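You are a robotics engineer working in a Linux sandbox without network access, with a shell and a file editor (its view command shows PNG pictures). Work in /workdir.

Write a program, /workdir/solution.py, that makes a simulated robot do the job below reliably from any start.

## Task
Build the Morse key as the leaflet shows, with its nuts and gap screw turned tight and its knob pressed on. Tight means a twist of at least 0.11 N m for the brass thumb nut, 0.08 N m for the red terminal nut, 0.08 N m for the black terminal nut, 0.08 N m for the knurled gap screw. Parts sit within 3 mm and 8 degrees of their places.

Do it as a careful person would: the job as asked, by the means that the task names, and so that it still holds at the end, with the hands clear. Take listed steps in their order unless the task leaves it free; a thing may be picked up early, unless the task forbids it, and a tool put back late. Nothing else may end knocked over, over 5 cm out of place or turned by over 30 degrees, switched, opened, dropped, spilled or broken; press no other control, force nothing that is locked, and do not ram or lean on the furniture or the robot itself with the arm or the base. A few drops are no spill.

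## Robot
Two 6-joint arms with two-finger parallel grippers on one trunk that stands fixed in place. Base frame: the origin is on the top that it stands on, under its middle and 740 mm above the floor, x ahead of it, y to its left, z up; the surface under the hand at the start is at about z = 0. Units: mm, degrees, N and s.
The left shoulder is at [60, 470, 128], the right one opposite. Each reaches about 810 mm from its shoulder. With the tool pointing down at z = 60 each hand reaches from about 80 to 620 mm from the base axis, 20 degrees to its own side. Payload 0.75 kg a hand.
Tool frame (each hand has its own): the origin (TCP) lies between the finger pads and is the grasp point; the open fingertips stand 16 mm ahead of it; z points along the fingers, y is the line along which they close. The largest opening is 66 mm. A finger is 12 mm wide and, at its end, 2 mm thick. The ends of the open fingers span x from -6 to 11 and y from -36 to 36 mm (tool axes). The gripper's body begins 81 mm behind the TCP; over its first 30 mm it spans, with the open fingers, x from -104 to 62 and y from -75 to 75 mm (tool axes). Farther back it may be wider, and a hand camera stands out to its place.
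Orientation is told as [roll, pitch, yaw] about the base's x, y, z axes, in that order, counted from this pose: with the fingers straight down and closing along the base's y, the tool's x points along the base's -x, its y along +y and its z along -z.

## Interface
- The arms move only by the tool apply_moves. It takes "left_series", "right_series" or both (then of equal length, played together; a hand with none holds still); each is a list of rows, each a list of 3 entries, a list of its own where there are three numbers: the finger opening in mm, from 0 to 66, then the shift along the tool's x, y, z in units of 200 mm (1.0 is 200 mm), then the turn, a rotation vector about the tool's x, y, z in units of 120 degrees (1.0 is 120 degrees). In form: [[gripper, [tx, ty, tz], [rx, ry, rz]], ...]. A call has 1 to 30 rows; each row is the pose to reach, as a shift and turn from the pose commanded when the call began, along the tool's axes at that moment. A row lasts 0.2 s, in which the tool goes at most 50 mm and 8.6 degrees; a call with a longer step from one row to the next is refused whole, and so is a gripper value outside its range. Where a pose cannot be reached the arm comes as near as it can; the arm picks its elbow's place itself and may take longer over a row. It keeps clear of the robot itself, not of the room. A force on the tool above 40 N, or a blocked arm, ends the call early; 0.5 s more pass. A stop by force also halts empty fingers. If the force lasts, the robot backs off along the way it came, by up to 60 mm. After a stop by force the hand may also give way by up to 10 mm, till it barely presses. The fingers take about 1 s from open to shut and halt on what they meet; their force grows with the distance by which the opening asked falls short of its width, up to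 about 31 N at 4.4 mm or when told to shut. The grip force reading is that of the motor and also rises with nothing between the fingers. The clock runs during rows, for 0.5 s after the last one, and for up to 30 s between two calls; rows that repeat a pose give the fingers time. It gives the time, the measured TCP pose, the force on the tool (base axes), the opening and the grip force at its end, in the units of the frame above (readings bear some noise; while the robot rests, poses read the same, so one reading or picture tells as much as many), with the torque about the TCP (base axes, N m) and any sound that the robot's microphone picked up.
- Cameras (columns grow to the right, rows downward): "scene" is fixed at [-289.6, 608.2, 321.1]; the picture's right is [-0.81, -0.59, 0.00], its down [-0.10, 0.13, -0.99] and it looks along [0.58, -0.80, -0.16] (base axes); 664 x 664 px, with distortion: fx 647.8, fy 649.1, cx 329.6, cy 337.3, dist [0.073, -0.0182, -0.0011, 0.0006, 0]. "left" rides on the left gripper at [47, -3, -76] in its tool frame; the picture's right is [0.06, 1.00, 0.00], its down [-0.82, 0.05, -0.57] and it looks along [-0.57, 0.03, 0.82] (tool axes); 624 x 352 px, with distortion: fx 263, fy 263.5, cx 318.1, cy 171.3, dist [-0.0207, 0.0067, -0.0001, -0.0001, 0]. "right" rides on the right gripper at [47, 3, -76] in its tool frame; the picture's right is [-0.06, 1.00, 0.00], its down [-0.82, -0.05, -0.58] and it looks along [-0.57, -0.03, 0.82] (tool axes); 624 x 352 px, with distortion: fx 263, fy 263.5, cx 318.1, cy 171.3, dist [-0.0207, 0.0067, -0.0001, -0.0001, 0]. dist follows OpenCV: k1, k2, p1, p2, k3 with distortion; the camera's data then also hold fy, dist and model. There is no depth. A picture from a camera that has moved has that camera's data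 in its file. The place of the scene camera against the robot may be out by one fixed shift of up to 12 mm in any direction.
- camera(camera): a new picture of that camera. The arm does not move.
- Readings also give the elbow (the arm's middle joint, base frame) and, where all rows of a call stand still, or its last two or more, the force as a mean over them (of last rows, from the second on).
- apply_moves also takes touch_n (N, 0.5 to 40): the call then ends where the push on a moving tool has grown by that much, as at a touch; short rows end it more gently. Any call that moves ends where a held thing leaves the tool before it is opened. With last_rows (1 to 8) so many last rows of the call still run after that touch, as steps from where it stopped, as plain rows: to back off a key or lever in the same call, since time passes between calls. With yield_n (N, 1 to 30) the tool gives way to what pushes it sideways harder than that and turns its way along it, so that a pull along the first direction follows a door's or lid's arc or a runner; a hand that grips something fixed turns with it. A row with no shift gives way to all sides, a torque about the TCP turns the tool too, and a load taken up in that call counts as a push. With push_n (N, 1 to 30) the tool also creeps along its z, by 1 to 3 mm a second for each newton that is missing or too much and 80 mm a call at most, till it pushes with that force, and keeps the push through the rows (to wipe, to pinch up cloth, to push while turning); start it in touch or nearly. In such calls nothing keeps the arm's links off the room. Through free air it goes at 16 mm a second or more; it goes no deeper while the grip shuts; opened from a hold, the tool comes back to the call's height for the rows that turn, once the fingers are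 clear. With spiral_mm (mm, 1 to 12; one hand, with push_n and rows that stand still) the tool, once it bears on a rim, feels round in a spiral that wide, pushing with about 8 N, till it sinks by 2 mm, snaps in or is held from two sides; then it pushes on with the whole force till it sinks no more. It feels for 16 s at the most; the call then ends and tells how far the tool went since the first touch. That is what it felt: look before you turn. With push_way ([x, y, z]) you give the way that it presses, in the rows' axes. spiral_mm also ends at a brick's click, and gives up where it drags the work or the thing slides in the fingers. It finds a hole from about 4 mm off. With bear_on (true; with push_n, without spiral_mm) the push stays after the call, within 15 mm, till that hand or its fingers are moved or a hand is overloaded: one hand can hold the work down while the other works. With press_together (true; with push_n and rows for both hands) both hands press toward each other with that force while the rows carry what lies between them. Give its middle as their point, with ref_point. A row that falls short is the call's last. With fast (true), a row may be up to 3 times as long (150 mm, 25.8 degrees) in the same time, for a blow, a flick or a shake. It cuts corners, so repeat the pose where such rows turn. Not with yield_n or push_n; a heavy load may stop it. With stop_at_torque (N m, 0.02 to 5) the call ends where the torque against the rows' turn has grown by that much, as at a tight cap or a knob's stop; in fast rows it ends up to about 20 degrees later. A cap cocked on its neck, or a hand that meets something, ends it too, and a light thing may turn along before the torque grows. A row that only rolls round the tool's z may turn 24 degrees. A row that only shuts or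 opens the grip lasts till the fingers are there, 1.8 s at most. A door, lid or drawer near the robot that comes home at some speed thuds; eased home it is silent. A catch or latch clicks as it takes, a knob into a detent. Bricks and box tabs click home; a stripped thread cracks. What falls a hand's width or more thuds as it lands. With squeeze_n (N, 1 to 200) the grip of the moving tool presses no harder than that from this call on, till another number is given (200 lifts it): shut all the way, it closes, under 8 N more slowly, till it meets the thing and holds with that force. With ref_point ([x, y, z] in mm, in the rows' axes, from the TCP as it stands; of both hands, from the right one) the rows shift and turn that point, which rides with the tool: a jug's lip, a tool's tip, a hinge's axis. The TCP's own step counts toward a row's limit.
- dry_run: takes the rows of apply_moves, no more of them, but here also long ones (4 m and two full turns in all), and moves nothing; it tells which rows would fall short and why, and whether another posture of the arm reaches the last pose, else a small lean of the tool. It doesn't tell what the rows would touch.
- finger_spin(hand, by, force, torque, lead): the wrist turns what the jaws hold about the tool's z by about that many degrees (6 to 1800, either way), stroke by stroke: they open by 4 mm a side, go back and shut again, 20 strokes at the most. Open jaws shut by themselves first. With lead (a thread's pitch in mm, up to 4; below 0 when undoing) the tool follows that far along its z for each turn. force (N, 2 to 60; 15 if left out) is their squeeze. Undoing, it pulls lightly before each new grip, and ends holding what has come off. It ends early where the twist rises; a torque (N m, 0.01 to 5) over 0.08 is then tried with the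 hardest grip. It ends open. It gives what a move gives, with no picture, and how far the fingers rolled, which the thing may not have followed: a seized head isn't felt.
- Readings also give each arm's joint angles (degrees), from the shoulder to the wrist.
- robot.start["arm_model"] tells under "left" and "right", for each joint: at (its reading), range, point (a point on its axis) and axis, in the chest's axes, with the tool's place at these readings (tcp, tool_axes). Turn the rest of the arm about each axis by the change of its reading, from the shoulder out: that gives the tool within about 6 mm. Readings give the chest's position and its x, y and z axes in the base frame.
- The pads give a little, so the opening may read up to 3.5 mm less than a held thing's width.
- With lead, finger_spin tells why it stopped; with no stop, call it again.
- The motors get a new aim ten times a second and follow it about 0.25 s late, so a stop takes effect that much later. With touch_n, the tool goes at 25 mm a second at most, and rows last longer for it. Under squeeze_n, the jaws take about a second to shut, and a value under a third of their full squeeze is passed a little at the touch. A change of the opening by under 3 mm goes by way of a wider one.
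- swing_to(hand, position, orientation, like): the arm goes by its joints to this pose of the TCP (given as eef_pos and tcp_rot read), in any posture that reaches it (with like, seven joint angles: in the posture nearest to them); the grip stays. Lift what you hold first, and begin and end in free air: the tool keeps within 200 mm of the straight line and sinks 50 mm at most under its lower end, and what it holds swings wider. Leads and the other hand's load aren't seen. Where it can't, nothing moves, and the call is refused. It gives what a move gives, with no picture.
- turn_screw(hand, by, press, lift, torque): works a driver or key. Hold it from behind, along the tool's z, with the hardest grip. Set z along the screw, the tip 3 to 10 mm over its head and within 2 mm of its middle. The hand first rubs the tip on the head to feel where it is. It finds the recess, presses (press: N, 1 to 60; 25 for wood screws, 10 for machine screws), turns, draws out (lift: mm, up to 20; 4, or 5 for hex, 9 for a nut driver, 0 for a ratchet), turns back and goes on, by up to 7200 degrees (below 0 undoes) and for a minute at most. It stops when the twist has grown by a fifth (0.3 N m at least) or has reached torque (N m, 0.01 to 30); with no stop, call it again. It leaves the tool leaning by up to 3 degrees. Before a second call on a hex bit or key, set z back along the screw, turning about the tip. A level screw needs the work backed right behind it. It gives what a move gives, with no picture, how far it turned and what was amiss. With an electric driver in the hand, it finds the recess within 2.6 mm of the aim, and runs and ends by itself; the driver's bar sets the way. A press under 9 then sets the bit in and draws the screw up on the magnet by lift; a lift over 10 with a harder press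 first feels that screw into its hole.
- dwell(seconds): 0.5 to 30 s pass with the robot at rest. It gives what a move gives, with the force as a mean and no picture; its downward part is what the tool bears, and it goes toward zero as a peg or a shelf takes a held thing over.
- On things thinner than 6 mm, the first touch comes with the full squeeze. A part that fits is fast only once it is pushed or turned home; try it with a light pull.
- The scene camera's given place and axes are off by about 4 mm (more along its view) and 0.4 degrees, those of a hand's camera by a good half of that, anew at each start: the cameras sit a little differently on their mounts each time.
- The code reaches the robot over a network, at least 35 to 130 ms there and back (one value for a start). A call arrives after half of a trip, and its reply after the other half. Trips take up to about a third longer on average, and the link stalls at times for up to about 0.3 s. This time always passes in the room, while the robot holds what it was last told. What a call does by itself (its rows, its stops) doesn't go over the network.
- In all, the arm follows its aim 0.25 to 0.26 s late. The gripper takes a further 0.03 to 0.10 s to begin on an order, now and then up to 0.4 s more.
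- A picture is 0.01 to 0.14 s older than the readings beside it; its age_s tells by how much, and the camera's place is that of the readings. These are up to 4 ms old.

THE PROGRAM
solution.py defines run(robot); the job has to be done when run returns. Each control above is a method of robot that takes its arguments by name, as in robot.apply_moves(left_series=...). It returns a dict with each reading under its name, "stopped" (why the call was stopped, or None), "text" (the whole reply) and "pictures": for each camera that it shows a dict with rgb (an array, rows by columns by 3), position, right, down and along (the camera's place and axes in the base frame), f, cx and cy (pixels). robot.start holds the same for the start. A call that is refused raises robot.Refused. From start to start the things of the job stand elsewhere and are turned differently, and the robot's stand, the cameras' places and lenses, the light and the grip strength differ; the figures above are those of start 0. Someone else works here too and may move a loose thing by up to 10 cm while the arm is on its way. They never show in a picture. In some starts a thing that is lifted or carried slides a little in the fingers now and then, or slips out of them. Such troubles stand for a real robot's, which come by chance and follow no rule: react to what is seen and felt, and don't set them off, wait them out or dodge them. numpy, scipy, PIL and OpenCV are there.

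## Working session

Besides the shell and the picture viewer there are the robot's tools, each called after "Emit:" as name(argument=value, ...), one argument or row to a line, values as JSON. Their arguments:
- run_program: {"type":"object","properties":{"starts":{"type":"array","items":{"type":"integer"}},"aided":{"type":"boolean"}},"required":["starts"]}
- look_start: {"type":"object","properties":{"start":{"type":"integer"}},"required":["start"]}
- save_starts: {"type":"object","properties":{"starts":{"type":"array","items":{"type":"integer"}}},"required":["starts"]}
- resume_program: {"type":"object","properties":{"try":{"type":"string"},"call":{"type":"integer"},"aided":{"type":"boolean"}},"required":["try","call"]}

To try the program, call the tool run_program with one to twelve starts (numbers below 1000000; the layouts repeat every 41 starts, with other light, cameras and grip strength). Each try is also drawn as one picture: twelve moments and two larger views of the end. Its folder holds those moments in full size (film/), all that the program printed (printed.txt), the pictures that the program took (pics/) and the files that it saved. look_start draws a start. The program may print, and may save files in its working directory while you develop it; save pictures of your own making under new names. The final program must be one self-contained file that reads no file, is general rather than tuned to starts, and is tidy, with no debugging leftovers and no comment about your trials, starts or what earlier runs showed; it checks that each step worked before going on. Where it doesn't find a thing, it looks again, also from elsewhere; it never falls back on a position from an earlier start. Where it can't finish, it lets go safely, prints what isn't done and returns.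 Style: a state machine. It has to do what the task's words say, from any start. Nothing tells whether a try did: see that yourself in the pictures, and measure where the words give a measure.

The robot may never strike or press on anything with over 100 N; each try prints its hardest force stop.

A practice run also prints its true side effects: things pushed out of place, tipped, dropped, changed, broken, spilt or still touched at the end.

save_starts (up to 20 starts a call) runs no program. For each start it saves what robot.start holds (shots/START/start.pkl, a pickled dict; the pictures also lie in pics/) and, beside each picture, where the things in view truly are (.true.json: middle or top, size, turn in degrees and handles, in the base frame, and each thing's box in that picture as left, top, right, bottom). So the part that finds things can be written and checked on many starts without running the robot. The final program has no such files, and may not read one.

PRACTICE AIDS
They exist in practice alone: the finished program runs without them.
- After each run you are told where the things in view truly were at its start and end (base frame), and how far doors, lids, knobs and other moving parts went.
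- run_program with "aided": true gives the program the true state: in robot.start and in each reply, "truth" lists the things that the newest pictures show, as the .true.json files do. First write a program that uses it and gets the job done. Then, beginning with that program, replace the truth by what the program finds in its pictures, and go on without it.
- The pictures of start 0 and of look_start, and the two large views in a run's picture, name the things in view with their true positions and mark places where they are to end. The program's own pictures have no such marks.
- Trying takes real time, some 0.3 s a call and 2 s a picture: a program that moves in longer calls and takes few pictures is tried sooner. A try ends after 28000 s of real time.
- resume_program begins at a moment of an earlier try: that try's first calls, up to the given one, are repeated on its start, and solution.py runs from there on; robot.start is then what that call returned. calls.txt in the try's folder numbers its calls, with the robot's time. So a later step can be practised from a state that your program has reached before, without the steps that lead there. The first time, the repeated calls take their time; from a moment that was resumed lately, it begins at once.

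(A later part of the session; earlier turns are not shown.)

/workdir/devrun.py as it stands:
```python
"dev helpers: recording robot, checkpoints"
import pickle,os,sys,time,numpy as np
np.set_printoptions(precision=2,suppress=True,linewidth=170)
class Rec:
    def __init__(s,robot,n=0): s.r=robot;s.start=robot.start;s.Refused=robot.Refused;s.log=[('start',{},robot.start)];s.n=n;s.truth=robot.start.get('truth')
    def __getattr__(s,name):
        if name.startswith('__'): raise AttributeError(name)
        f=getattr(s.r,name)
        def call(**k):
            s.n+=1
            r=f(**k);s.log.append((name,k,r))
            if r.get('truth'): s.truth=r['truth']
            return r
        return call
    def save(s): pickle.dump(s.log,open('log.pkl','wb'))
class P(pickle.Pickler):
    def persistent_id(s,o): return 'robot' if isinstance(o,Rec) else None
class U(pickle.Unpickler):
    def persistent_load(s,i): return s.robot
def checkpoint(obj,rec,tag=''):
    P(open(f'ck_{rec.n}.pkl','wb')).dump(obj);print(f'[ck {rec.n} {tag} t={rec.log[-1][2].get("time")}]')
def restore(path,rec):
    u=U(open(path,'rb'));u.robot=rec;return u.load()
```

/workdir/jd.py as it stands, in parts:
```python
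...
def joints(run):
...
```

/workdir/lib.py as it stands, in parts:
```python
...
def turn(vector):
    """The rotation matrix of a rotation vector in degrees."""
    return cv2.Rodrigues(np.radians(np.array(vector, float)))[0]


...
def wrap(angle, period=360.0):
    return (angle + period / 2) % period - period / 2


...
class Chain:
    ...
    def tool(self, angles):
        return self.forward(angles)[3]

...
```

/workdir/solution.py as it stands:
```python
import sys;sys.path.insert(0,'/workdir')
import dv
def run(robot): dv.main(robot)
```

```bash
cd /workdir; cat > lg.sh <<'E'
#!/bin/bash
# lg.sh RUN FROM TO : log lines between two call numbers
awk -v a=$2 -v b=$3 '{ if (match($0,/^ *\[[0-9]+\]/)) { s=substr($0,RSTART,RLENGTH); gsub(/[^0-9]/,"",s); n=s+0 } if (n>=a && n<=b) print }' /workdir/runs/$1/log.txt | grep -v -E "${4:-^$}" | sed -E 's/  +/ /g; s/\[ /[/g; s/\.0([],])/\1/g; s/ d \[[^]]*\]//' | cut -c1-${W:-150} | head -${N:-60}
E
chmod +x lg.sh; ./lg.sh 029_start67 345 408
```

```text
 [345] base q0.00 n0 [0. 0. 0.] 
 [345] seen s32 q0.47 c [168.2 113.4 6.4] tilt 1 true [171, 113, 7] z0 0.0 tilt 0 yaw -108.0
 [345] seen s21 q0.34 c [167.4 112.7 7.1] tilt 179 true [171, 113, 7] z0 0.0 tilt 0 yaw -108.0
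 [348] settle x3 miss [0.4 -0.1 2.4] F[-3 -18 -1] lead -9.9 r46
 [348] settle x0 miss [0.4 -0.1 -0.6] F[-3 -18 -1] lead -9.9 r46
 [349] shut gap 17.7
 [350] base q0.00 n0 [0. 0. 0.] 
 [350] seen s26 q0.37 c [167.1 113.3 7.1] tilt 2 true [169, 114, 10] z0 3.0 tilt 0 yaw -107.0
 [350] seen s28 q0.38 c [167.3 113.5 7.6] tilt 2 true [169, 114, 10] z0 3.0 tilt 0 yaw -107.0
[351] t=581 brass thumb nut: INSERT
 [353] base q0.44 n1048 [-1.1 1.1 0.3] 
 [353] seen s6 q0.13 c [377.6 -41.7 99.1] tilt 1 key [-14.6 29.3 83.2] true [379, -42, 102] z0 94.0 tilt 3 yaw -136.0
 [353] seen s10 q0.15 c [378. -41.4 100.3] tilt 3 key [-14.7 29.5 84.5] true [379, -42, 102] z0 94.0 tilt 3 yaw -136.0
 [357] settle x4 miss [0.6 -0.9 9.3] F[5 7 -1] lead -16.0 r66
 [358] base q0.44 n1126 [0.2 0.3 0.4] 
 [358] seen s10 q0.15 c [375.4 -39.4 81.8] tilt 1 key [-17.1 27.4 66. ] true [377, -40, 83] z0 76.0 tilt 1 yaw -126.0
 [358] seen s3 q0.12 c [380.2 -36.7 82.9] tilt 10 key [-19.2 31.3 67.2] true [377, -40, 83] z0 76.0 tilt 1 yaw -126.0
 [365] settle x7 miss [-1. -1.6 2.9] F[1 2 -3] lead -15.3 r66
 [368] bear_down x3 miss [-1.4 -1.4 0.7] F[4 5 3] lead -9.9 r66
 [368] bear_down x0 miss [-1.4 -1.4 -7.3] F[4 5 3] lead -9.9 r66
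 stir 1.2 h 65.6 F[6 9 1] lead -10.6
 [370] bear_down x1 miss [-1.1 -1. -6.5] F[6 10 6] lead -8.2 r67
 stir 2.0 h 65.5 F[3 4 3] lead -8.2
 [371] bear_down x0 miss [-1. -0.1 -6.5] F[3 4 3] lead -8.2 r67
 stir 3.0 h 65.3 F[3 3 5] lead -8.4
 [373] bear_down x1 miss [-2.2 -0.3 -6.3] F[2 4 5] lead -6.3 r67
brass thumb nut: it didn't go in
[374] t=613 brass thumb nut: INSERT
 [376] base q0.39 n922 [-0.3 0.3 -0.3] 
 [376] seen s9 q0.15 c [375.4 -42.1 98. ] tilt 1 key [-14.3 27.5 82.2] true [377, -43, 100] z0 92.0 tilt 2 yaw -142.0
 [376] seen s5 q0.12 c [380.1 -41.1 96.7] tilt 11 key [-14.9 31. 81. ] true [377, -43, 100] z0 92.0 tilt 2 yaw -142.0
 [378] settle x2 miss [-0.1 0.7 2. ] F[2 4 3] lead -7.9 r64
 [379] base q0.38 n909 [0.3 -0.2 0.1] 
 [379] seen s13 q0.16 c [375.8 -41. 88.9] tilt 1 key [-15.5 28. 73. ] true [377, -42, 91] z0 83.0 tilt 2 yaw -141.0
 [379] seen s-5 q0.09 c [381. -39.6 88.4] tilt 2 key [-16.7 33.1 72.6] true [377, -42, 91] z0 83.0 tilt 2 yaw -141.0
 [386] settle x7 miss [-0.1 -0.6 2.5] F[-4 -8 -1] lead -8.8 r65
 [389] bear_down x3 miss [-1.5 -2.9 1.8] F[0 -1 3] lead -5.1 r65
 [390] bear_down x1 miss [-2.1 -3.3 -5.7] F[4 6 10] lead -3.3 r65
 stir 1.2 h 64.6 F[4 6 8] lead -3.5
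 [391] bear_down x0 miss [-2.8 -4. -5.6] F[4 6 8] lead -3.5 r66
 stir 2.0 h 64.4 F[4 5 8] lead -3.7
 [393] bear_down x1 miss [-4.1 -4.5 -4.8] F[3 5 10] lead -1.4 r66
 stir 3.0 h 63.5 F[4 6 9] lead -1.7
 [394] bear_down x0 miss [-4.5 -3.4 -4.5] F[4 6 9] lead -1.7 r66
 push -2 z 90.1 F[3 3 0] lead -11.7
[397] t=646 brass thumb nut: CHECK
 [398] base q0.35 n642 [-0. 0. -0.1] 
 [398] seen s0 q0.08 c [377.7 -40.8 74.1] tilt 1 key [-15.8 29.8 58.3] true [320, -42, 70] z0 63.0 tilt 0 yaw -139.0
[398] t=646 brass thumb nut: TIGHTEN
 [400] base q0.46 n1064 [-0.4 0.1 -0. ] 
 [403] settle x1 miss [0.2 0.1 0.6] F[2 4 4] lead -6.1 r57
 [405] settle x2 miss [0.2 0.4 0.4] F[3 4 3] lead -6.1 r58
 [406] shut gap 4.6
brass thumb nut: it isn't between the fingers
[408] t=662 brass thumb nut: CHECK
```

```bash
cd /workdir; cat > jl.py <<'E'
from jd import *
run,side,a,b=sys.argv[1],sys.argv[2],int(sys.argv[3]),int(sys.argv[4]);np.set_printoptions(precision=1)
ch,(n,ok,cnt,t,aim,q,load,ft,gap)=joints(run)[side]
def rtz(a,i):
    p=ch.tool(a)[:3,3]-ch.tool(q[i0])[:3,3];return turn([0,0,-q[i0][0]])@p
I=np.flatnonzero((n>=a)&(n<=b));i0=I[0];print('q',q[i0])
f=lambda v:' '.join(f'{x:5.1f}' for x in v)
for i in I: print(n[i],f'{cnt[i]:2d} da',f((aim[i]-aim[i-1])[:5]),'| dq',f((q[i]-q[i-1])[:5]),'| lag',f(wrap(aim-q)[i,1:3]),'| rtz',f(rtz(q[i],i)),'| F',f(turn([0,0,-q[i][0]])@ft[i,:3]))
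E
python3 jl.py 029_start67 right 352 394 | head -50
```

```text
q [  54.    35.2   60.    -1.6   82.4 -158.3]
352 13 da -25.9 -14.0  23.7  -0.4  -4.2 | dq -25.9 -15.8  22.3  -0.4  -3.4 | lag  -0.5   0.1 | rtz   0.0   0.0   0.0 | F   1.1  -0.3   3.4
354  2 da   0.5  -2.3   5.5  -0.7  -5.8 | dq   0.2  -1.2   5.9  -0.6  -6.3 | lag  -1.6  -0.2 | rtz  -1.9  -0.1 -19.5 | F  15.1   0.5   2.0
355  1 da   0.0   0.0  -0.0   0.5  -0.4 | dq   0.2  -0.1   0.2   0.0  -0.3 | lag  -1.5  -0.5 | rtz  -1.8   1.9 -19.4 | F  10.2  -0.5   0.5
356  1 da   0.0   0.0  -0.0   0.0  -0.4 | dq   0.0   0.0  -0.1   0.4  -0.4 | lag  -1.5  -0.4 | rtz   0.0   3.4 -19.2 | F  13.6   0.1   0.9
357  1 da   0.0   0.0  -0.0  -0.4   0.1 | dq   0.0  -0.1   0.1  -0.1  -0.1 | lag  -1.5  -0.5 | rtz  -0.0   2.9 -19.1 | F   8.2  -0.1  -1.2
359  1 da   0.0   0.0  -0.0  -0.3   0.1 | dq  -0.0  -0.0   0.1  -0.1   0.0 | lag  -1.4  -0.5 | rtz  -0.3   2.4 -19.2 | F   8.2   0.9  -0.5
360  1 da  -0.0  -0.0   0.0  -0.2   0.1 | dq   0.0   0.0  -0.1  -0.1   0.1 | lag  -1.5  -0.5 | rtz  -0.3   2.3 -19.1 | F   8.9  -0.8  -0.7
361  1 da  -0.0  -0.0   0.0  -0.1   0.1 | dq   0.1  -0.0   0.0  -0.5   0.4 | lag  -1.4  -0.5 | rtz  -1.8   1.1 -19.1 | F  -3.1   0.2  -3.8
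362  1 da   0.0   0.0  -0.0   0.2  -0.3 | dq  -0.0   0.0  -0.1   0.0   0.2 | lag  -1.5  -0.4 | rtz  -2.0   1.2 -18.9 | F  -4.0   0.7  -3.1
363  1 da   0.0   0.0  -0.0   0.2  -0.4 | dq  -0.0  -0.0  -0.0   0.4  -0.3 | lag  -1.5  -0.4 | rtz  -0.7   2.5 -18.6 | F   0.8   0.1  -1.7
364  1 da  -0.0   0.0  -0.0  -0.2  -0.0 | dq  -0.0   0.0  -0.1   0.0   0.1 | lag  -1.5  -0.3 | rtz  -0.5   2.4 -18.4 | F   2.0  -0.3  -0.5
365  1 da  -0.0   0.0  -0.0  -0.2  -0.0 | dq  -0.0  -0.1   0.1  -0.1  -0.7 | lag  -1.4  -0.5 | rtz   1.2   2.0 -18.1 | F   1.9   0.5  -2.8
366  1 da  -0.0   0.1   0.3  -0.0  -0.1 | dq  -0.0   0.0  -0.0  -0.0  -0.1 | lag  -1.3  -0.2 | rtz   1.6   1.8 -18.2 | F  10.9   0.7   1.7
367  1 da   0.0   0.1   0.3   0.0  -0.0 | dq   0.0  -0.0   0.1  -0.2   0.3 | lag  -1.2   0.0 | rtz   0.4   1.2 -18.4 | F  -0.2   0.5  -1.0
368  1 da   0.0   0.1   0.3  -0.0  -0.3 | dq   0.0  -0.1   0.2   0.1  -0.5 | lag  -1.1   0.0 | rtz   1.2   1.5 -18.9 | F   6.5  -0.7   3.0
369 10 da   0.0   0.0   0.0   0.0   0.0 | dq  -0.0  -0.0   0.1   0.0  -0.0 | lag  -1.1  -0.1 | rtz   0.8   1.4 -19.6 | F  10.9   0.1   1.3
370  1 da   0.0   0.1   0.3  -0.0  -0.4 | dq   0.0  -0.1   0.2  -0.0  -0.2 | lag  -0.9   0.0 | rtz   0.7   1.5 -19.7 | F  11.5   1.1   6.2
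371 10 da   0.0   0.0   0.0   0.0   0.0 | dq  -0.0  -0.2   0.4  -0.1  -0.2 | lag  -0.7  -0.3 | rtz  -0.0   1.1 -19.7 | F   4.8   0.3   2.7
372 10 da   0.0   0.0   0.0   0.0   0.0 | dq  -0.1   0.1  -0.0  -0.1  -0.1 | lag  -0.7  -0.3 | rtz   0.4   0.3 -19.9 | F   4.2  -0.7   5.0
373  1 da  -0.0   0.1   0.3  -0.0  -0.3 | dq   0.0   0.0  -0.0  -0.0  -0.1 | lag  -0.7  -0.0 | rtz   0.8   0.3 -19.9 | F   3.9   0.8   4.9
374  8 da  -0.0  -2.6 -10.1   0.1  10.7 | dq  -0.0  -1.4  -8.7   0.2  10.2 | lag  -1.8  -1.5 | rtz  -0.0   0.4  38.1 | F   2.2   0.1  -5.4
375  9 da   0.6   3.2   6.1  -1.4  -5.2 | dq   0.7   1.8   4.7  -1.4  -4.7 | lag  -0.4  -0.2 | rtz  -1.3   2.1  -2.6 | F   1.2  -0.6   3.1
377  2 da   0.0   0.1   0.7   0.1  -1.3 | dq  -0.0   0.3   0.6   0.2  -1.1 | lag  -0.5  -0.0 | rtz  -0.2   3.0  -8.5 | F   2.9   0.3   3.4
378  1 da  -0.0   0.0   0.1  -0.1  -0.3 | dq  -0.0   0.0   0.6  -0.2  -0.8 | lag  -0.5  -0.6 | rtz  -0.1   2.2 -11.9 | F   4.5   0.1   2.7
380  1 da  -0.0   0.1   0.3   0.1  -0.4 | dq   0.0   0.0   0.0   0.0  -0.1 | lag  -0.5  -0.3 | rtz  -0.1   2.3 -12.3 | F  -2.5  -0.6   1.5
381  1 da   0.0   0.1   0.2   0.0  -0.4 | dq   0.0   0.1   0.0   0.3  -0.3 | lag  -0.5  -0.1 | rtz   1.0   3.4 -13.2 | F   2.6  -0.1   2.4
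382  1 da  -0.0   0.0   0.1  -0.2   0.0 | dq   0.0  -0.1   0.6   0.0  -0.3 | lag  -0.4  -0.6 | rtz  -0.6   3.5 -15.8 | F   4.8   0.2   3.3
383  1 da  -0.0   0.0  -0.0  -0.3  -0.2 | dq  -0.0   0.0   0.2  -0.4  -0.1 | lag  -0.4  -0.8 | rtz  -0.9   1.8 -16.9 | F  -6.9   0.6  -0.4
384  1 da   0.0   0.0  -0.0   0.2  -0.3 | dq  -0.0   0.0   0.0  -0.0  -0.0 | lag  -0.4  -0.8 | rtz  -0.9   1.7 -17.2 | F -12.1   1.1  -1.1
385  1 da   0.0   0.0  -0.0   0.2  -0.3 | dq  -0.0   0.1  -0.1   0.0   0.0 | lag  -0.5  -0.7 | rtz  -0.6   1.7 -17.4 | F -11.6  -0.2  -1.0
386  1 da   0.0   0.0  -0.0   0.2  -0.2 | dq  -0.0   0.0   0.0   0.3  -0.4 | lag  -0.5  -0.7 | rtz   0.7   2.7 -17.5 | F  -9.0  -0.8  -1.4
387  1 da  -0.0   0.1   0.3  -0.0  -0.3 | dq   0.0   0.0  -0.1  -0.0  -0.5 | lag  -0.5  -0.4 | rtz   2.7   2.8 -17.4 | F   2.9  -0.4   2.8
388  1 da   0.0   0.1   0.3  -0.0  -0.3 | dq  -0.0  -0.0   0.3   0.0  -0.3 | lag  -0.4  -0.4 | rtz   2.3   2.8 -18.5 | F   4.1  -0.6   2.8
389  1 da   0.0   0.1   0.3  -0.0  -0.3 | dq  -0.0   0.2  -0.0   0.0  -0.3 | lag  -0.4  -0.1 | rtz   3.2   2.9 -19.8 | F  -0.9   0.0   3.4
390  1 da   0.0   0.1   0.3  -0.0  -0.4 | dq  -0.0   0.1   0.0   0.0  -0.2 | lag  -0.4   0.1 | rtz   3.9   2.7 -20.3 | F   6.8   0.4   9.8
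391 10 da   0.0   0.0   0.0   0.0   0.0 | dq   0.1  -0.1   0.3  -0.3  -0.5 | lag  -0.3  -0.1 | rtz   4.7   2.6 -20.5 | F   7.0   0.3   7.8
392 10 da   0.0   0.0   0.0   0.0   0.0 | dq   0.0   0.0  -0.0  -0.2  -0.3 | lag  -0.4  -0.1 | rtz   5.6   2.0 -20.7 | F   5.9  -0.5   7.8
393  1 da  -0.0   0.1   0.4  -0.0  -0.5 | dq  -0.0  -0.0   0.2   0.0  -0.3 | lag  -0.2   0.0 | rtz   5.8   1.9 -21.3 | F   5.7  -0.1  10.4
394 10 da   0.0   0.0   0.0   0.0   0.0 | dq  -0.1   0.0   0.0  -0.1   0.1 | lag  -0.2   0.0 | rtz   5.2   0.9 -21.6 | F   7.5   0.3   8.7
```

```bash
cd /workdir; ls; wc -l src/*; cat build.py; cat dv.py; free -m
```

```text
__pycache__
a1.py
a2.py
a3.py
a4.py
base1.pkl
base2.pkl
build.py
cal1.py
cal2.py
cal3.py
cal_parts.py
collect1.py
dev.py
devrun.py
dv.py
e.py
ed.py
exp.py
id.pkl
jd.py
jl.py
kin.pkl
kin.py
lg.sh
lib.py
o.sh
off.pkl
off.py
pal.pkl
pal.py
parts.pkl
pics
plot.py
rep.py
runs
sh.py
shots
solution.py
src
start0
t.py
t1.py
t2.py
t3.py
t4.py
t5.py
t6.py
t7.py
t8.py
tru.py
viz.py
   10 src/00_head.py
   96 src/10_geom.py
   74 src/20_shapes.py
   54 src/25_models.py
   70 src/27_kinds.py
   24 src/28_palette.py
  174 src/30_sight.py
  104 src/35_fit.py
  146 src/37_chart.py
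   97 src/38_rest.py
  166 src/40_chain.py
  193 src/45_arm.py
  143 src/50_plan.py
  170 src/60_rig.py
  407 src/70_machine.py
 1928 total
import glob,sys
def text(upto='99'): return ''.join(open(f).read() for f in sorted(glob.glob('/workdir/src/*.py')) if f.split('/')[-1][:2]<=upto)
if __name__=='__main__':
    open('/workdir/lib.py','w').write(text())
    if 'final' in sys.argv: open('/workdir/solution.py','w').write(text())
"dev wrapper: logs, overlays, checkpoints"
import sys,os,pickle,time,traceback,zlib
sys.path.insert(0,'/workdir')
import lib
from lib import *
from devrun import Rec,P,U
np.set_printoptions(precision=1,suppress=True,linewidth=200)
KN=dict(stud=stud,spring=spring,thumb=thumb_nut,gap=gap_screw,knob=knob,red=red_nut,black=black_nut,disc=disc,lever=lever,bridge=bridge)
G=dict(rec=None,b=None,outs=[],pic=None,quiet=0)
def log(*a): print(*a,flush=True)
def truth(kind,near):
    T=G['rec'].truth
    if not T: return ''
    T=T['things'] if isinstance(T,dict) else T
    T=[t for t in T if any(k in t['name'] and K is kind for k,K in KN.items()) and 'morse' not in t['name']]
    if not T: return 'true:none'
    t=min(T,key=lambda t:norm(np.array(t['centre'][:2])-near[:2]));return f"true {t['centre']} z0 {t['foot_top_z'][0]} tilt {t['tilt']} yaw {t['yaw']}"
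def flush():
    if G['pic'] is not None:
        n,p=G['pic'];im=cv2.resize(np.uint8(p.rgb.clip(0,255)),None,fx=2,fy=2,interpolation=cv2.INTER_CUBIC)
        for o,c in G['outs']:
            for x,y in o.pixels*2+.5: cv2.circle(im,(int(round(x)),int(round(y))),0,c,-1)
        cv2.imwrite(f'v{n:04d}.jpg',im[...,::-1],[1,92])
    G['pic']=None;G['outs']=[]
def hook(cls,name):
    def deco(f):
        old=getattr(cls,name);setattr(cls,name,lambda *a,**k:f(old,*a,**k))
    return deco
@hook(Rig,'picture')
def _(old,s):
    flush();p=old(s);G['pic']=(G['rec'].n,p);return p
@hook(Rig,'fit_key')
def _(old,s,p,*a):
    at=s.key_in_camera(s.calibration.state);f=old(s,p,*a)
    if f.length: G['outs'].append((f.outline,(0,255,255)))
    G.setdefault('bq',[]).append(f'q{f.quality:.2f} n{f.length:.0f} {offset(at,f.at)[:3]}');return f
@hook(Rig,'learn_key')
def _(old,s,*a):
    G['bq']=[];old(s,*a);log(f'  [{G["rec"].n}] base',G['bq'][0],('-> '+G['bq'][-1]) if f'q{s.key_quality or 0:.2f}'!=G['bq'][0][:5] and s.key_quality else '')
@hook(Arm,'push')
def _(old,s,f): old(s,f);log(f'  push {f} z {s.hand[2,3]:.1f}',short(s))
@hook(View,'fit')
def _(old,s,shape,*a):
    f=old(s,shape,*a);G['last']=f
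    if f.length and not G['quiet']: G['outs'].append((f.outline,(255,0,255)))
    return f
@hook(Part,'seen')
def _(old,s,view,known):
    p=old(s,view,known)
    if not G['quiet']:
        o=inv(G['b'].rig.key)@p.at;c=carry(p.at,[0,0,np.ptp(p.kind.shape.points[:,2])/2])
        log(f'  [{G["rec"].n}] seen s{p.score:.0f} q{G["last"].quality:.2f} d',offset(s.at,p.at)[:5],'c',c,f'tilt {p.tilt:.0f}',('key '+str(o[:3,3])) if abs(o[0,3])<100 and abs(o[1,3])<46 else '',truth(p.kind,c))
    return p
@hook(lib,'identify')
def _(old,view,kind,*a):
    G['quiet']+=1;p=old(view,kind,*a);G['quiet']-=1;c=carry(p.at,[0,0,np.ptp(kind.shape.points[:,2])/2])
    log(f'  [{G["rec"].n}] identify {kind.name} s{p.score:.0f} c',c,f'tilt {p.tilt:.0f} head {heading(p.at[:3,2] if p.tilt>45 else p.at[:3,0]):.0f}',truth(kind,c))
    f=view.fit(*p.body,spread_of([.01]*6),a[-1]);return p
@hook(Rig,'follow_lever')
def _(old,s,*a):
    G['last']=None;old(s,*a)
    for st,at in s.built.items():
        if st.kind is lever: log(f'  lever q{G["last"].quality:.2f} n{G["last"].length:.0f}',at[:3,3],turn_vector(at))
@hook(Planner,'picking')
def _(old,s,part,*a):
    t=time.process_time();arm,grip,op=r=old(s,part,*a)
    if arm: h=part.at@grip;log(f'  plan {arm.side} yaw {heading(-h[:3,0]):.0f} lean {lean_of(h):.0f} grip {lean_of(grip):.0f} open {op:.0f} cost {s.strain(arm,h,op,True):.1f} joints',arm.calibration.angles(arm.side,h).round(),f'{time.process_time()-t:.1f}s')
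    return r
@hook(Planner,'setting_down')
def _(old,s,arm,kind,grip):
    at=old(s,arm,kind,grip);h=at@grip;log('  set down at',at[:3,3],f'tilt {angle_between(at[:3,2],UP):.0f} lean {lean_of(h):.0f} cost {s.strain(arm,h,kind.width+17,True):.1f}',arm.calibration.angles(arm.side,h).round());return at
def short(a): return f"F{np.array(a.reply[a.side+'_ft_force']).round().astype(int)} lead {a.lead:.1f}"
for nm in('settle','bear_down'):
    @hook(Arm,nm)
    def _(old,s,hand,point,*a,nm=nm):
        n=G['rec'].n;old(s,hand,point,*a);log(f'  [{G["rec"].n}] {nm} x{G["rec"].n-n} miss',s.miss(hand,point),short(s),f'{s.side[0]}{s.angles[2]:.0f}')
@hook(Arm,'stir')
def _(old,s,p,r): old(s,p,r);log(f'  stir {r} h {G["b"].height():.1f}',short(s))
@hook(Arm,'shut')
def _(old,s,q): old(s,q);log(f'  [{G["rec"].n}] shut gap {s.gap}')
@hook(Arm,'roll')
def _(old,s,to,*a,**k):
    r=old(s,to,*a,**k)
    if k: log(f'  [{G["rec"].n}] roll {k["stop_at_torque"]} stop {r} at {s.angles[5]:.0f} gap {s.gap} Tz {G["rec"].log[-2 if r else -1][2][s.side+"_wrist_torque"][2]} tips',carry(inv(G['b'].rig.key)@s.hand,TIP))
    return r
@hook(Arm,'note')
def _(old,s,reply):
    for l in reply.get('text','').splitlines():
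        if 'heard' in l: log('  ##',l)
    return old(s,reply)
@hook(Builder,'set_back')
def _(old,s,why):
    G.setdefault('sb',[]).append(f'{G["rec"].n}:{why[:46]}');old(s,why)
def now(): return next((r['time'] for _,_,r in reversed(G['rec'].log) if r.get('time') is not None),0)
def main(robot,resume=None,patch=None,until=None):
    out=sys.stdout;sys.stdout=open('log.txt','w');rec=G['rec']=Rec(robot,resume[1] if resume else 0);trail=[]
    try:
        if resume:
            u=U(open(f'/workdir/runs/{resume[0]}/ck_{resume[1]}.pkl','rb'));u.robot=rec;b,state=u.load();b.refused=robot.Refused
        else: b,state=Builder(rec),State.SURVEY
        G['b']=b
        if patch: state=patch(b,state) or state
        while state is not State.DONE:
            name=b.step.kind.name if b.todo else '-'
            log(f'[{rec.n}] t={now():.0f} {name}: {state.name}');trail.append(name.split()[0][:3].upper()+':' if state is State.SEEK and b.states==0 else '');trail.append(state.name[:3].lower()+' ' if state.name not in('NEXT',) else '')
            if state.name in('SEEK','INSERT','TIGHTEN','SET_DOWN','CHECK') and b.planner:
                keep=b.shots,b.refused;b.shots,b.refused=[],None;save(b,state,rec.n);b.shots,b.refused=keep
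            if state is State.SURVEY or state is State.CHART: pass
            state=b.advance(state)
            if state is State.SEEK and b.states<4 and b.shots and not b.rig.built: log('  sightings',{k.name[:9]:[(round(s,2),*a[:2,3].astype(int).tolist()) for s,a in v[:2]] for k,v in b.sightings.items()})
            if until and until(b,state): break
    except Exception: traceback.print_exc(file=sys.stdout);traceback.print_exc(file=out)
    finally:
        flush();sys.stdout=out
        for _,_,r in rec.log[1:]: r.pop('truth',None) if 'pictures' not in r else None
        rec.save();txt=''.join(trail).replace('see gra ins che ','ok ').replace('tig che ','T ')+f' t={now():.0f} cpu={time.process_time():.0f} left {len(b.todo)}'
        open('sum.txt','w').write(txt+'\n  '+' | '.join(G.get('sb',[]))+'\n');print(f'left {len(b.todo)}')
class PP(P):
    def persistent_id(s,o):
        if isinstance(o,Rec): return 'robot'
        if isinstance(o,Step): return ('step',STEPS.index(o))
        if isinstance(o,Kind): return ('kind',[k for k,v in vars(lib).items() if v is o][0])
def persistent_load(s,i): return s.robot if i=='robot' else STEPS[i[1]] if i[0]=='step' else getattr(lib,i[1])
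U.persistent_load=persistent_load
def save(b,state,n):
    ch=b.rig.chart;PP(open(f'ck_{n}.pkl','wb')).dump((b,state))
               total        used        free      shared  buff/cache   available
Mem:            3984         348        2684          13        1182        3635
Swap:              0           0           0
```

```bash
cd /workdir; cat src/00_head.py src/40_chain.py src/45_arm.py
```

```text
"""Build the Morse key of the leaflet with two soft arms and their hand cameras."""

from dataclasses import dataclass
from enum import Enum, auto
from functools import cached_property, lru_cache

import cv2
import numpy as np
from scipy.spatial import ConvexHull
from scipy.spatial.transform import Rotation


# ------------------------------------------------------------------ kinematics

class Chain:
    """The nominal kinematics of one arm: waist, shoulder, elbow, forearm roll, wrist pitch, wrist roll."""

    JOINTS = [0, 1, 3, 4, 5, 6]
    FLANGE = turn([0, 90, 0])
    RECLINE = -33.0     # leaning back farther would swing the elbow out over the table's edge

    def __init__(self, start, side):
        model = start["arm_model"][side]
        points, angles = np.array(model["point"])[self.JOINTS], np.array(model["at"])[self.JOINTS]
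        self.shoulder = points[1] + start["chest position"]
        ahead = np.cross(model["axis"][1], UP)
        ahead *= np.sign(ahead @ (points[4] - points[1]))
        self.upper = turn([0, -angles[1], 0]) @ [(points[2] - points[1]) @ ahead, 0, points[2, 2] - points[1, 2]]
        self.forearm = norm(points[4] - points[2])
        self.length = norm(model["tcp"] - points[4])
        self.limits = np.array(model["range"], float)[self.JOINTS]
        self.limits[1, 0] = self.RECLINE

    def forward(self, angles):
        """The elbow, the wrist, the direction of each joint's axis, and the tool's pose."""
        waist = turn([0, 0, angles[0]])
        elbow = self.shoulder + waist @ turn([0, angles[1], 0]) @ self.upper
        forearm = waist @ turn([0, angles[1] + angles[2] - 90, 0])
        wrist = elbow + self.forearm * forearm[:, 0]
        bent = forearm @ turn([angles[3], 0, 0]) @ turn([0, angles[4], 0])
        tool = pose(wrist + self.length * bent[:, 0], bent @ turn([angles[5], 0, 0]) @ self.FLANGE)
        return elbow, wrist, np.array([UP, waist[:, 1], waist[:, 1], forearm[:, 0], bent[:, 1], bent[:, 0]]), tool

    def tool(self, angles):
        return self.forward(angles)[3]

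    def solve(self, tool):
        """The joint angles for a tool pose, with the elbow up; for one too far away, those of the stretched arm."""
        way = tool[:3, 3] - self.length * tool[:3, 2] - self.shoulder
        upper, span = norm(self.upper), min(norm(way), norm(self.upper) + self.forearm)
        rise = heading([norm(way[:2]), way[2]])
        lift, sink = (np.degrees(np.arccos(np.clip((a * a + span * span - b * b) / (2 * a * span), -1, 1)))
                      for a, b in ((upper, self.forearm), (self.forearm, upper)))
        shoulder = heading(self.upper[::2]) - rise - lift
        bent = (turn([0, 0, heading(way)]) @ turn([0, sink - rise, 0])).T @ tool[:3, :3] @ self.FLANGE.T
        return np.array([heading(way), shoulder, sink - rise + 90 - shoulder, heading([-bent[2, 0], bent[1, 0]]),
                         np.degrees(np.arccos(np.clip(bent[0, 0], -1, 1))), heading([bent[0, 2], bent[0, 1]])])

    def room(self, angles):
        """How many degrees the joints are from their stops and the elbow from being straight."""
        return min((angles - self.limits[:, 0]).min(), (self.limits[:, 1] - angles).min(), angles[2] - 20, angles[4] - 10)

    def slopes(self, angles):
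        """The change of the tool's pose for one degree of each joint."""
        elbow, wrist, ways, tool = self.forward(angles)
        levers = tool[:3, 3] - np.array([self.shoulder, self.shoulder, elbow, wrist, wrist, wrist])
        return np.hstack([np.radians(np.cross(ways, levers)), ways]).T

    def loads(self, angles):
        """Roughly the torque of the arm's own weight on each joint (N m)."""
        elbow, wrist, ways, tool = self.forward(angles)
        pivots = np.array([self.shoulder, self.shoulder, elbow, wrist, wrist, wrist])
        weights = [((self.shoulder + elbow) / 2, 7.8, 2), ((elbow + wrist) / 2, 6.9, 3), (wrist + 70 * tool[:3, 2], 7.4, 5)]
        return sum(np.sum(ways * np.cross(place - pivots, -UP * weight / 1000), axis=1) * (np.arange(6) < bearers)
                   for place, weight, bearers in weights)

    def line(self, start, end, stride, twist=8.0):
        """Joint angles that take the tool straight in the arm's plane while waist and wrist roll turn evenly."""
        first, last = (self.tool(angles * [0, 1, 1, 1, 1, 0]) for angles in (start, end))
        count = 1
        while True:
            steps = []
            for share in np.arange(1, count + 1) / count:
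                blend = first + share * (last - first)
                angles = self.solve(pose(blend[:3, 3], swing(first[:3, 2], unit(blend[:3, 2])) @ first[:3, :3]))
                steps.append(angles * [1, 1, 1, 1, 1, 0] + (start + share * (end - start)) * [1, 0, 0, 0, 0, 1])
            tools = [self.tool(angles) for angles in [start] + steps]
            changes = [offset(a, b) for a, b in zip(tools, tools[1:])]
            excess = max(max(norm(change[:3]) / stride, norm(change[3:]) / twist) for change in changes)
            if excess <= 1 or count > 150:
                return steps
            count = int(count * min(excess, 8)) + 1

    def wobble(self, angles):
        """How much a stretched arm magnifies small errors of its aim: 0 with the elbow at a right angle."""
        return np.tan(np.radians(np.clip(90 + heading(self.upper[::-2]) - angles[2], 0, 85))) ** 2


class Calibration:
    """A Kalman filter over both arms' true kinematics, their cameras' mounts and the place of the key's base."""

    ZEROS, STAND, SAG, MOUNT, LOCAL = slice(0, 6), slice(6, 9), slice(9, 15), slice(15, 21), slice(21, 27)
    LOCAL_SIGMAS = np.array([0.5, 0.5, 0.5, 0.15, 0.15, 0.15])
    ARM_SIGMAS = np.concatenate([[0.7, 1.0, 1.0, 3.0, 3.0, 3.0], [3.0, 3.0, 3.0], [0.001, 0.2, 0.2, 0.5, 0.5, 0.001],
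                                 [1.5, 1.5, 1.5, 0.25, 0.25, 0.25], LOCAL_SIGMAS])
    SLOTS = {"left": np.arange(27), "right": 27 + np.arange(27)}
    KEY = 54 + np.arange(6)

    def __init__(self, chains, mounts):
        self.chains, self.mounts = chains, mounts
        self.state = np.zeros(60)
        self.spread = np.diag(np.concatenate([self.ARM_SIGMAS, self.ARM_SIGMAS, np.ones(6)]) ** 2)
        self.rough_key = None

    def hand(self, side, angles, state=None):
        """Where the hand truly is at these joint readings."""
        own, chain = (self.state if state is None else state)[self.SLOTS[side]], self.chains[side]
        tool = chain.tool(angles + own[self.ZEROS] + own[self.SAG] * chain.loads(angles))
        return nudged(shifted(tool, own[self.STAND]), own[self.LOCAL])

    def angles(self, side, hand):
        """The joint readings at which the hand truly has this pose."""
        own, chain = self.state[self.SLOTS[side]], self.chains[side]
        angles = chain.solve(shifted(nudged(hand, -own[self.LOCAL]), -own[self.STAND])) - own[self.ZEROS]
        angles[5] = wrap(angles[5])
        return angles - own[self.SAG] * chain.loads(angles - own[self.SAG] * chain.loads(angles))

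    def mount(self, side, state=None):
        """The camera's pose in the hand."""
        return nudged(self.mounts[side], (self.state if state is None else state)[self.SLOTS[side]][self.MOUNT])

    def camera(self, side, angles, state=None):
        return self.hand(side, angles, state) @ self.mount(side, state)

    def key(self, state=None):
        return nudged(self.rough_key, (self.state if state is None else state)[self.KEY])

    def place_key(self, rough):
        self.rough_key = rough
        self.state[self.KEY] = 0
        self.spread[self.KEY, :] = self.spread[:, self.KEY] = 0
        self.spread[self.KEY, self.KEY] = np.square([12, 12, 0.01, 0.02, 0.02, 5])

    def loosen_key(self, shift):
        """The base may have slid by about this much."""
        self.spread[self.KEY, self.KEY] += np.square(shift * np.array([1, 1, 0, 0, 0, 0.6]))

    def fade(self, side, travel):
        """What the model leaves unexplained at one posture is forgotten as the joints travel on."""
        local, kept = self.SLOTS[side][self.LOCAL], np.exp(-travel / 60)
        self.state[local] *= kept
        self.spread[local, :] *= kept
        self.spread[:, local] *= kept
        self.spread[local, local] += (1 - kept ** 2) * self.LOCAL_SIGMAS ** 2

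    def slopes(self, side, predict, state):
        at, slopes = predict(state), np.zeros((6, len(state)))
        for slot in np.concatenate([self.SLOTS[side], self.KEY]):
            slopes[:, slot] = offset(at, predict(state + 0.01 * (np.arange(len(state)) == slot))) / 0.01
        return at, slopes

    def expect(self, side, predict):
        """The pose that predict(state) gives, and its covariance."""
        at, slopes = self.slopes(side, predict, self.state)
        return at, slopes @ self.spread @ slopes.T

    def learn(self, side, predict, fit):
        """Take in that predict(state) was seen as this fit."""
        state = self.state
        for _ in range(2):
            at, slopes = self.slopes(side, predict, state)
            gain = self.spread @ slopes.T @ np.linalg.inv(np.eye(6) + fit.information @ slopes @ self.spread @ slopes.T)
            state = self.state + gain @ (fit.information @ (offset(at, fit.at) + slopes @ (state - self.state)) + fit.pull)
        self.state = state
        self.spread = self.spread - gain @ fit.information @ slopes @ self.spread
        self.spread = (self.spread + self.spread.T) / 2


# ------------------------------------------------------------------ arms

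def read_tool(reply, side):
    axes = Rotation.from_euler("xyz", reply[side + "_tcp_rot"], degrees=True).as_matrix() @ DOWN
    return pose(reply[side + "_eef_pos"], axes)


def read_camera(shot):
    axes = Rotation.from_matrix(np.array([shot["right"], shot["down"], shot["along"]]).T).as_matrix()
    return pose(shot["position"], axes)


class Halted(Exception):
    """A move ended before its last row."""


class Arm:
    """Moves one hand to true poses. Each joint trails its aim by an amount that depends on the way it last went."""

    STIFFNESS = 4.6                                 # N m for one degree between a joint and its aim
    SLACK = np.array([0, 1.4, 0.6, 0, 0, 0])        # degrees that an aim goes back before a sinking joint rises

    def __init__(self, robot, side, calibration):
        self.robot, self.side, self.calibration = robot, side, calibration
        self.chain = calibration.chains[side]
        self.angles = self.chain.solve(read_tool(robot.start, side))
        self.aim = self.angles.copy()
        self.lag = np.zeros(6)
        self.adrift = False
        self.opening = 66.0
        self.balance = np.ones(3)
        self.heard = []
        self.note(robot.start)

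    @property
    def hand(self):
        return self.calibration.hand(self.side, self.angles)

    @property
    def lead(self):
        """How far the aim lies below the tool."""
        return self.chain.tool(self.angles)[2, 3] - self.chain.tool(self.aim)[2, 3]

    def note(self, reply):
        angles = self.chain.solve(read_tool(reply, self.side))
        self.calibration.fade(self.side, np.abs(angles - self.angles).sum())
        self.angles, self.reply, self.gap = angles, reply, reply[self.side + "_finger_gap"]
        self.heard += [line for line in reply.get("text", "").splitlines() if "heard" in line]
        return reply

    def has_heard(self, sound):
        return any(sound in line for line in self.heard)

    def snap(self):
        return self.robot.camera(camera=self.side)["pictures"][self.side]

    def play(self, aims, rests=0, **options):
        """Send joint aims as rows."""
        aims = list(aims) + [aims[-1]] * rests
        for first in range(0, len(aims), 28):
            start = self.chain.tool(self.aim)
            tools = [self.chain.tool(aim) for aim in aims[first:first + 28]]
            rows = [[self.opening, (step[:3, 3] / 200).tolist(), (turn_vector(step) / 120).tolist()]
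                    for step in inv(start) @ np.array(tools)]
            reply = self.note(self.robot.apply_moves(**{self.side + "_series": rows}, **options))
            if reply["stopped"] or "out of reach" in reply["text"]:
                line = [between(a, b, share) for a, b in zip([start] + tools, tools) for share in np.linspace(0, 1, 21)]
                got = read_tool(reply, self.side)
                on_line = "row's line" in reply["text"]
                self.aim = self.chain.solve(min(line, key=lambda tool: norm(offset(tool, got))) if on_line else got)
                self.adrift = True
                raise Halted(reply["stopped"] or "out of reach")
            self.aim = aims[first:first + 28][-1].copy()

    def path(self, hands):
        """Joint aims along straight lines through true poses."""
        aims = [self.aim]
        for hand in hands:
            aims += self.chain.line(aims[-1], self.calibration.angles(self.side, hand), 45.0)
        return aims

    def move(self, *hands):
        self.play(self.path(hands)[1:], rests=1)

    def lower_to(self, *hands):
        """Arrive with shoulder and elbow both sinking, so that they follow a further descent at once."""
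        aims, goal = self.path(hands[:-1]), self.calibration.angles(self.side, hands[-1])
        aims += self.chain.line(aims[-1], goal + [0, -2.5, -2.5, 0, 5, 0], 45.0)
        self.play(aims[1:] + self.chain.line(aims[-1], goal, 12.0), rests=1)

    def over(self, hand, height):
        """The pose raised to that height, and drawn in or pushed out as far as the arm's joints ask for."""
        hand = shifted(hand, UP * max(0.0, height - hand[2, 3]))
        inward = unit((self.chain.shoulder - hand[:3, 3]) * [1, 1, 0])
        for _ in range(60):
            _, shoulder, elbow = self.calibration.angles(self.side, hand)[:3]
            if elbow > 30 and shoulder > Chain.RECLINE:
                break
            hand = shifted(hand, inward * (4 if shoulder > Chain.RECLINE else -4))
        return hand

    def rise(self, by):
        """Go straight up, as far as the arm's length allows."""
        hand = shifted(self.calibration.hand(self.side, self.aim), UP * by)
        if self.calibration.angles(self.side, hand)[2] < 20:
            hand = self.over(hand, 0)
        aims = self.chain.line(self.aim, self.calibration.angles(self.side, hand), 12.0)
        self.play([aim - self.SLACK for aim in [self.aim] + aims], rests=1)
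        if self.adrift:
            self.resync()

    def miss(self, hand, point):
        """The way from a point of the hand to where it would be if the hand had this pose."""
        return carry(hand, point) - carry(self.hand, point)

    def slopes(self, point):
        """How a point of the hand moves and the hand turns for one degree of each joint."""
        slopes = self.chain.slopes(self.angles)
        slopes[:3] += np.cross(np.radians(slopes[3:].T), self.hand[:3, :3] @ point).T
        return slopes

    def by_wrist(self, point, change):
        """The turn of the three light wrist joints that shifts a point sideways and yaws the hand as in this change."""
        return np.concatenate([np.zeros(3), np.linalg.solve(self.slopes(point)[np.ix_([0, 1, 5], [3, 4, 5])], change[[0, 1, 5]])])

    def trim(self, hand, point, sink, sideways):
        """Sink by so much and bring a point of the hand toward the place over its goal. The wrist does the fine work."""
        slopes = self.slopes(point)
        miss = sideways * np.concatenate([self.miss(hand, point)[:2], [0], offset(self.hand, hand)[3:]])
        change = self.by_wrist(point, miss)
        if norm((slopes @ change - miss)[2:5]) > 1.5:
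            change = np.linalg.solve(slopes, miss)
        change += np.linalg.solve(slopes, [0, 0, -sink, 0, 0, 0])
        self.play(self.chain.line(self.aim, self.aim + change, 5.0))

    def settle(self, hand, point, within, tries=8):
        """Come down on a pose from above, till the point is within that distance of its goal, seen from above."""
        lead = self.lead
        for _ in range(tries):
            miss = self.miss(hand, point)
            sink = max(0.0, -0.75 * miss[2] - 0.2) if self.lead < lead + 5 else 0.0
            if norm(miss[:2]) < within and sink < 0.6:
                break
            self.trim(hand, point, sink, 0.9)
        self.lag = self.aim - self.angles

    def bear_down(self, hand, point, lead, stride):
        """Sink until the point is a little below its goal, or the aim has that lead because something is in the way."""
        for _ in range(20):
            left = 2.0 - self.miss(hand, point)[2]
            if left < 0.5 or self.lead > lead - 1:
                return
            self.trim(hand, point, min(stride, left + 1, lead + 1 - self.lead), 0.5 if self.lead < lead - 3 else 0)

    def push(self, force):
        """Aim at where the hand has come to, and so far beyond that it bears straight down with this force."""
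        levers = np.degrees(self.chain.slopes(self.angles)[2]) / 1000
        self.play(self.chain.line(self.aim, self.angles + self.lag - force * levers / self.STIFFNESS, 12.0))

    def stir(self, point, radius):
        """Take a point of the hand once round a level circle."""
        ways = [np.array([np.cos(angle), np.sin(angle), 0, 0, 0, 0]) for angle in np.radians(range(0, 361, 45))]
        self.play([self.aim + self.by_wrist(point, radius * way) for way in ways] + [self.aim])

    def roll(self, to, stride=23.0, **options):
        """Turn the wrist to this angle; tells whether a stop on torque ended that."""
        posture, count = self.aim[:5], int(abs(to - self.aim[5]) / stride) + 1
        try:
            self.play([np.append(posture, angle) for angle in np.linspace(self.aim[5], to, count + 1)[1:]], **options)
        except Halted as halt:
            if "torque" not in str(halt):
                raise
            self.play([np.append(posture, self.aim[5])])
            return True
        return False

    def resync(self):
        """After a stop the commanded pose is known only roughly: set it anew, in free air."""
        tool = self.chain.tool(self.aim)
        turns = Rotation.from_matrix(tool[:3, :3] @ DOWN).as_euler("xyz", degrees=True)
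        self.note(self.robot.swing_to(hand=self.side, position=tool[:3, 3].tolist(), orientation=turns.tolist(),
                                      like=self.reply[self.side + "_joint angles"]))
        self.adrift = False

    def open(self, opening):
        self.opening = float(min(opening, 66))
        self.play([self.aim])

    def shut(self, squeeze):
        self.opening = 0.0
        self.play([self.aim], rests=2, squeeze_n=squeeze)
```

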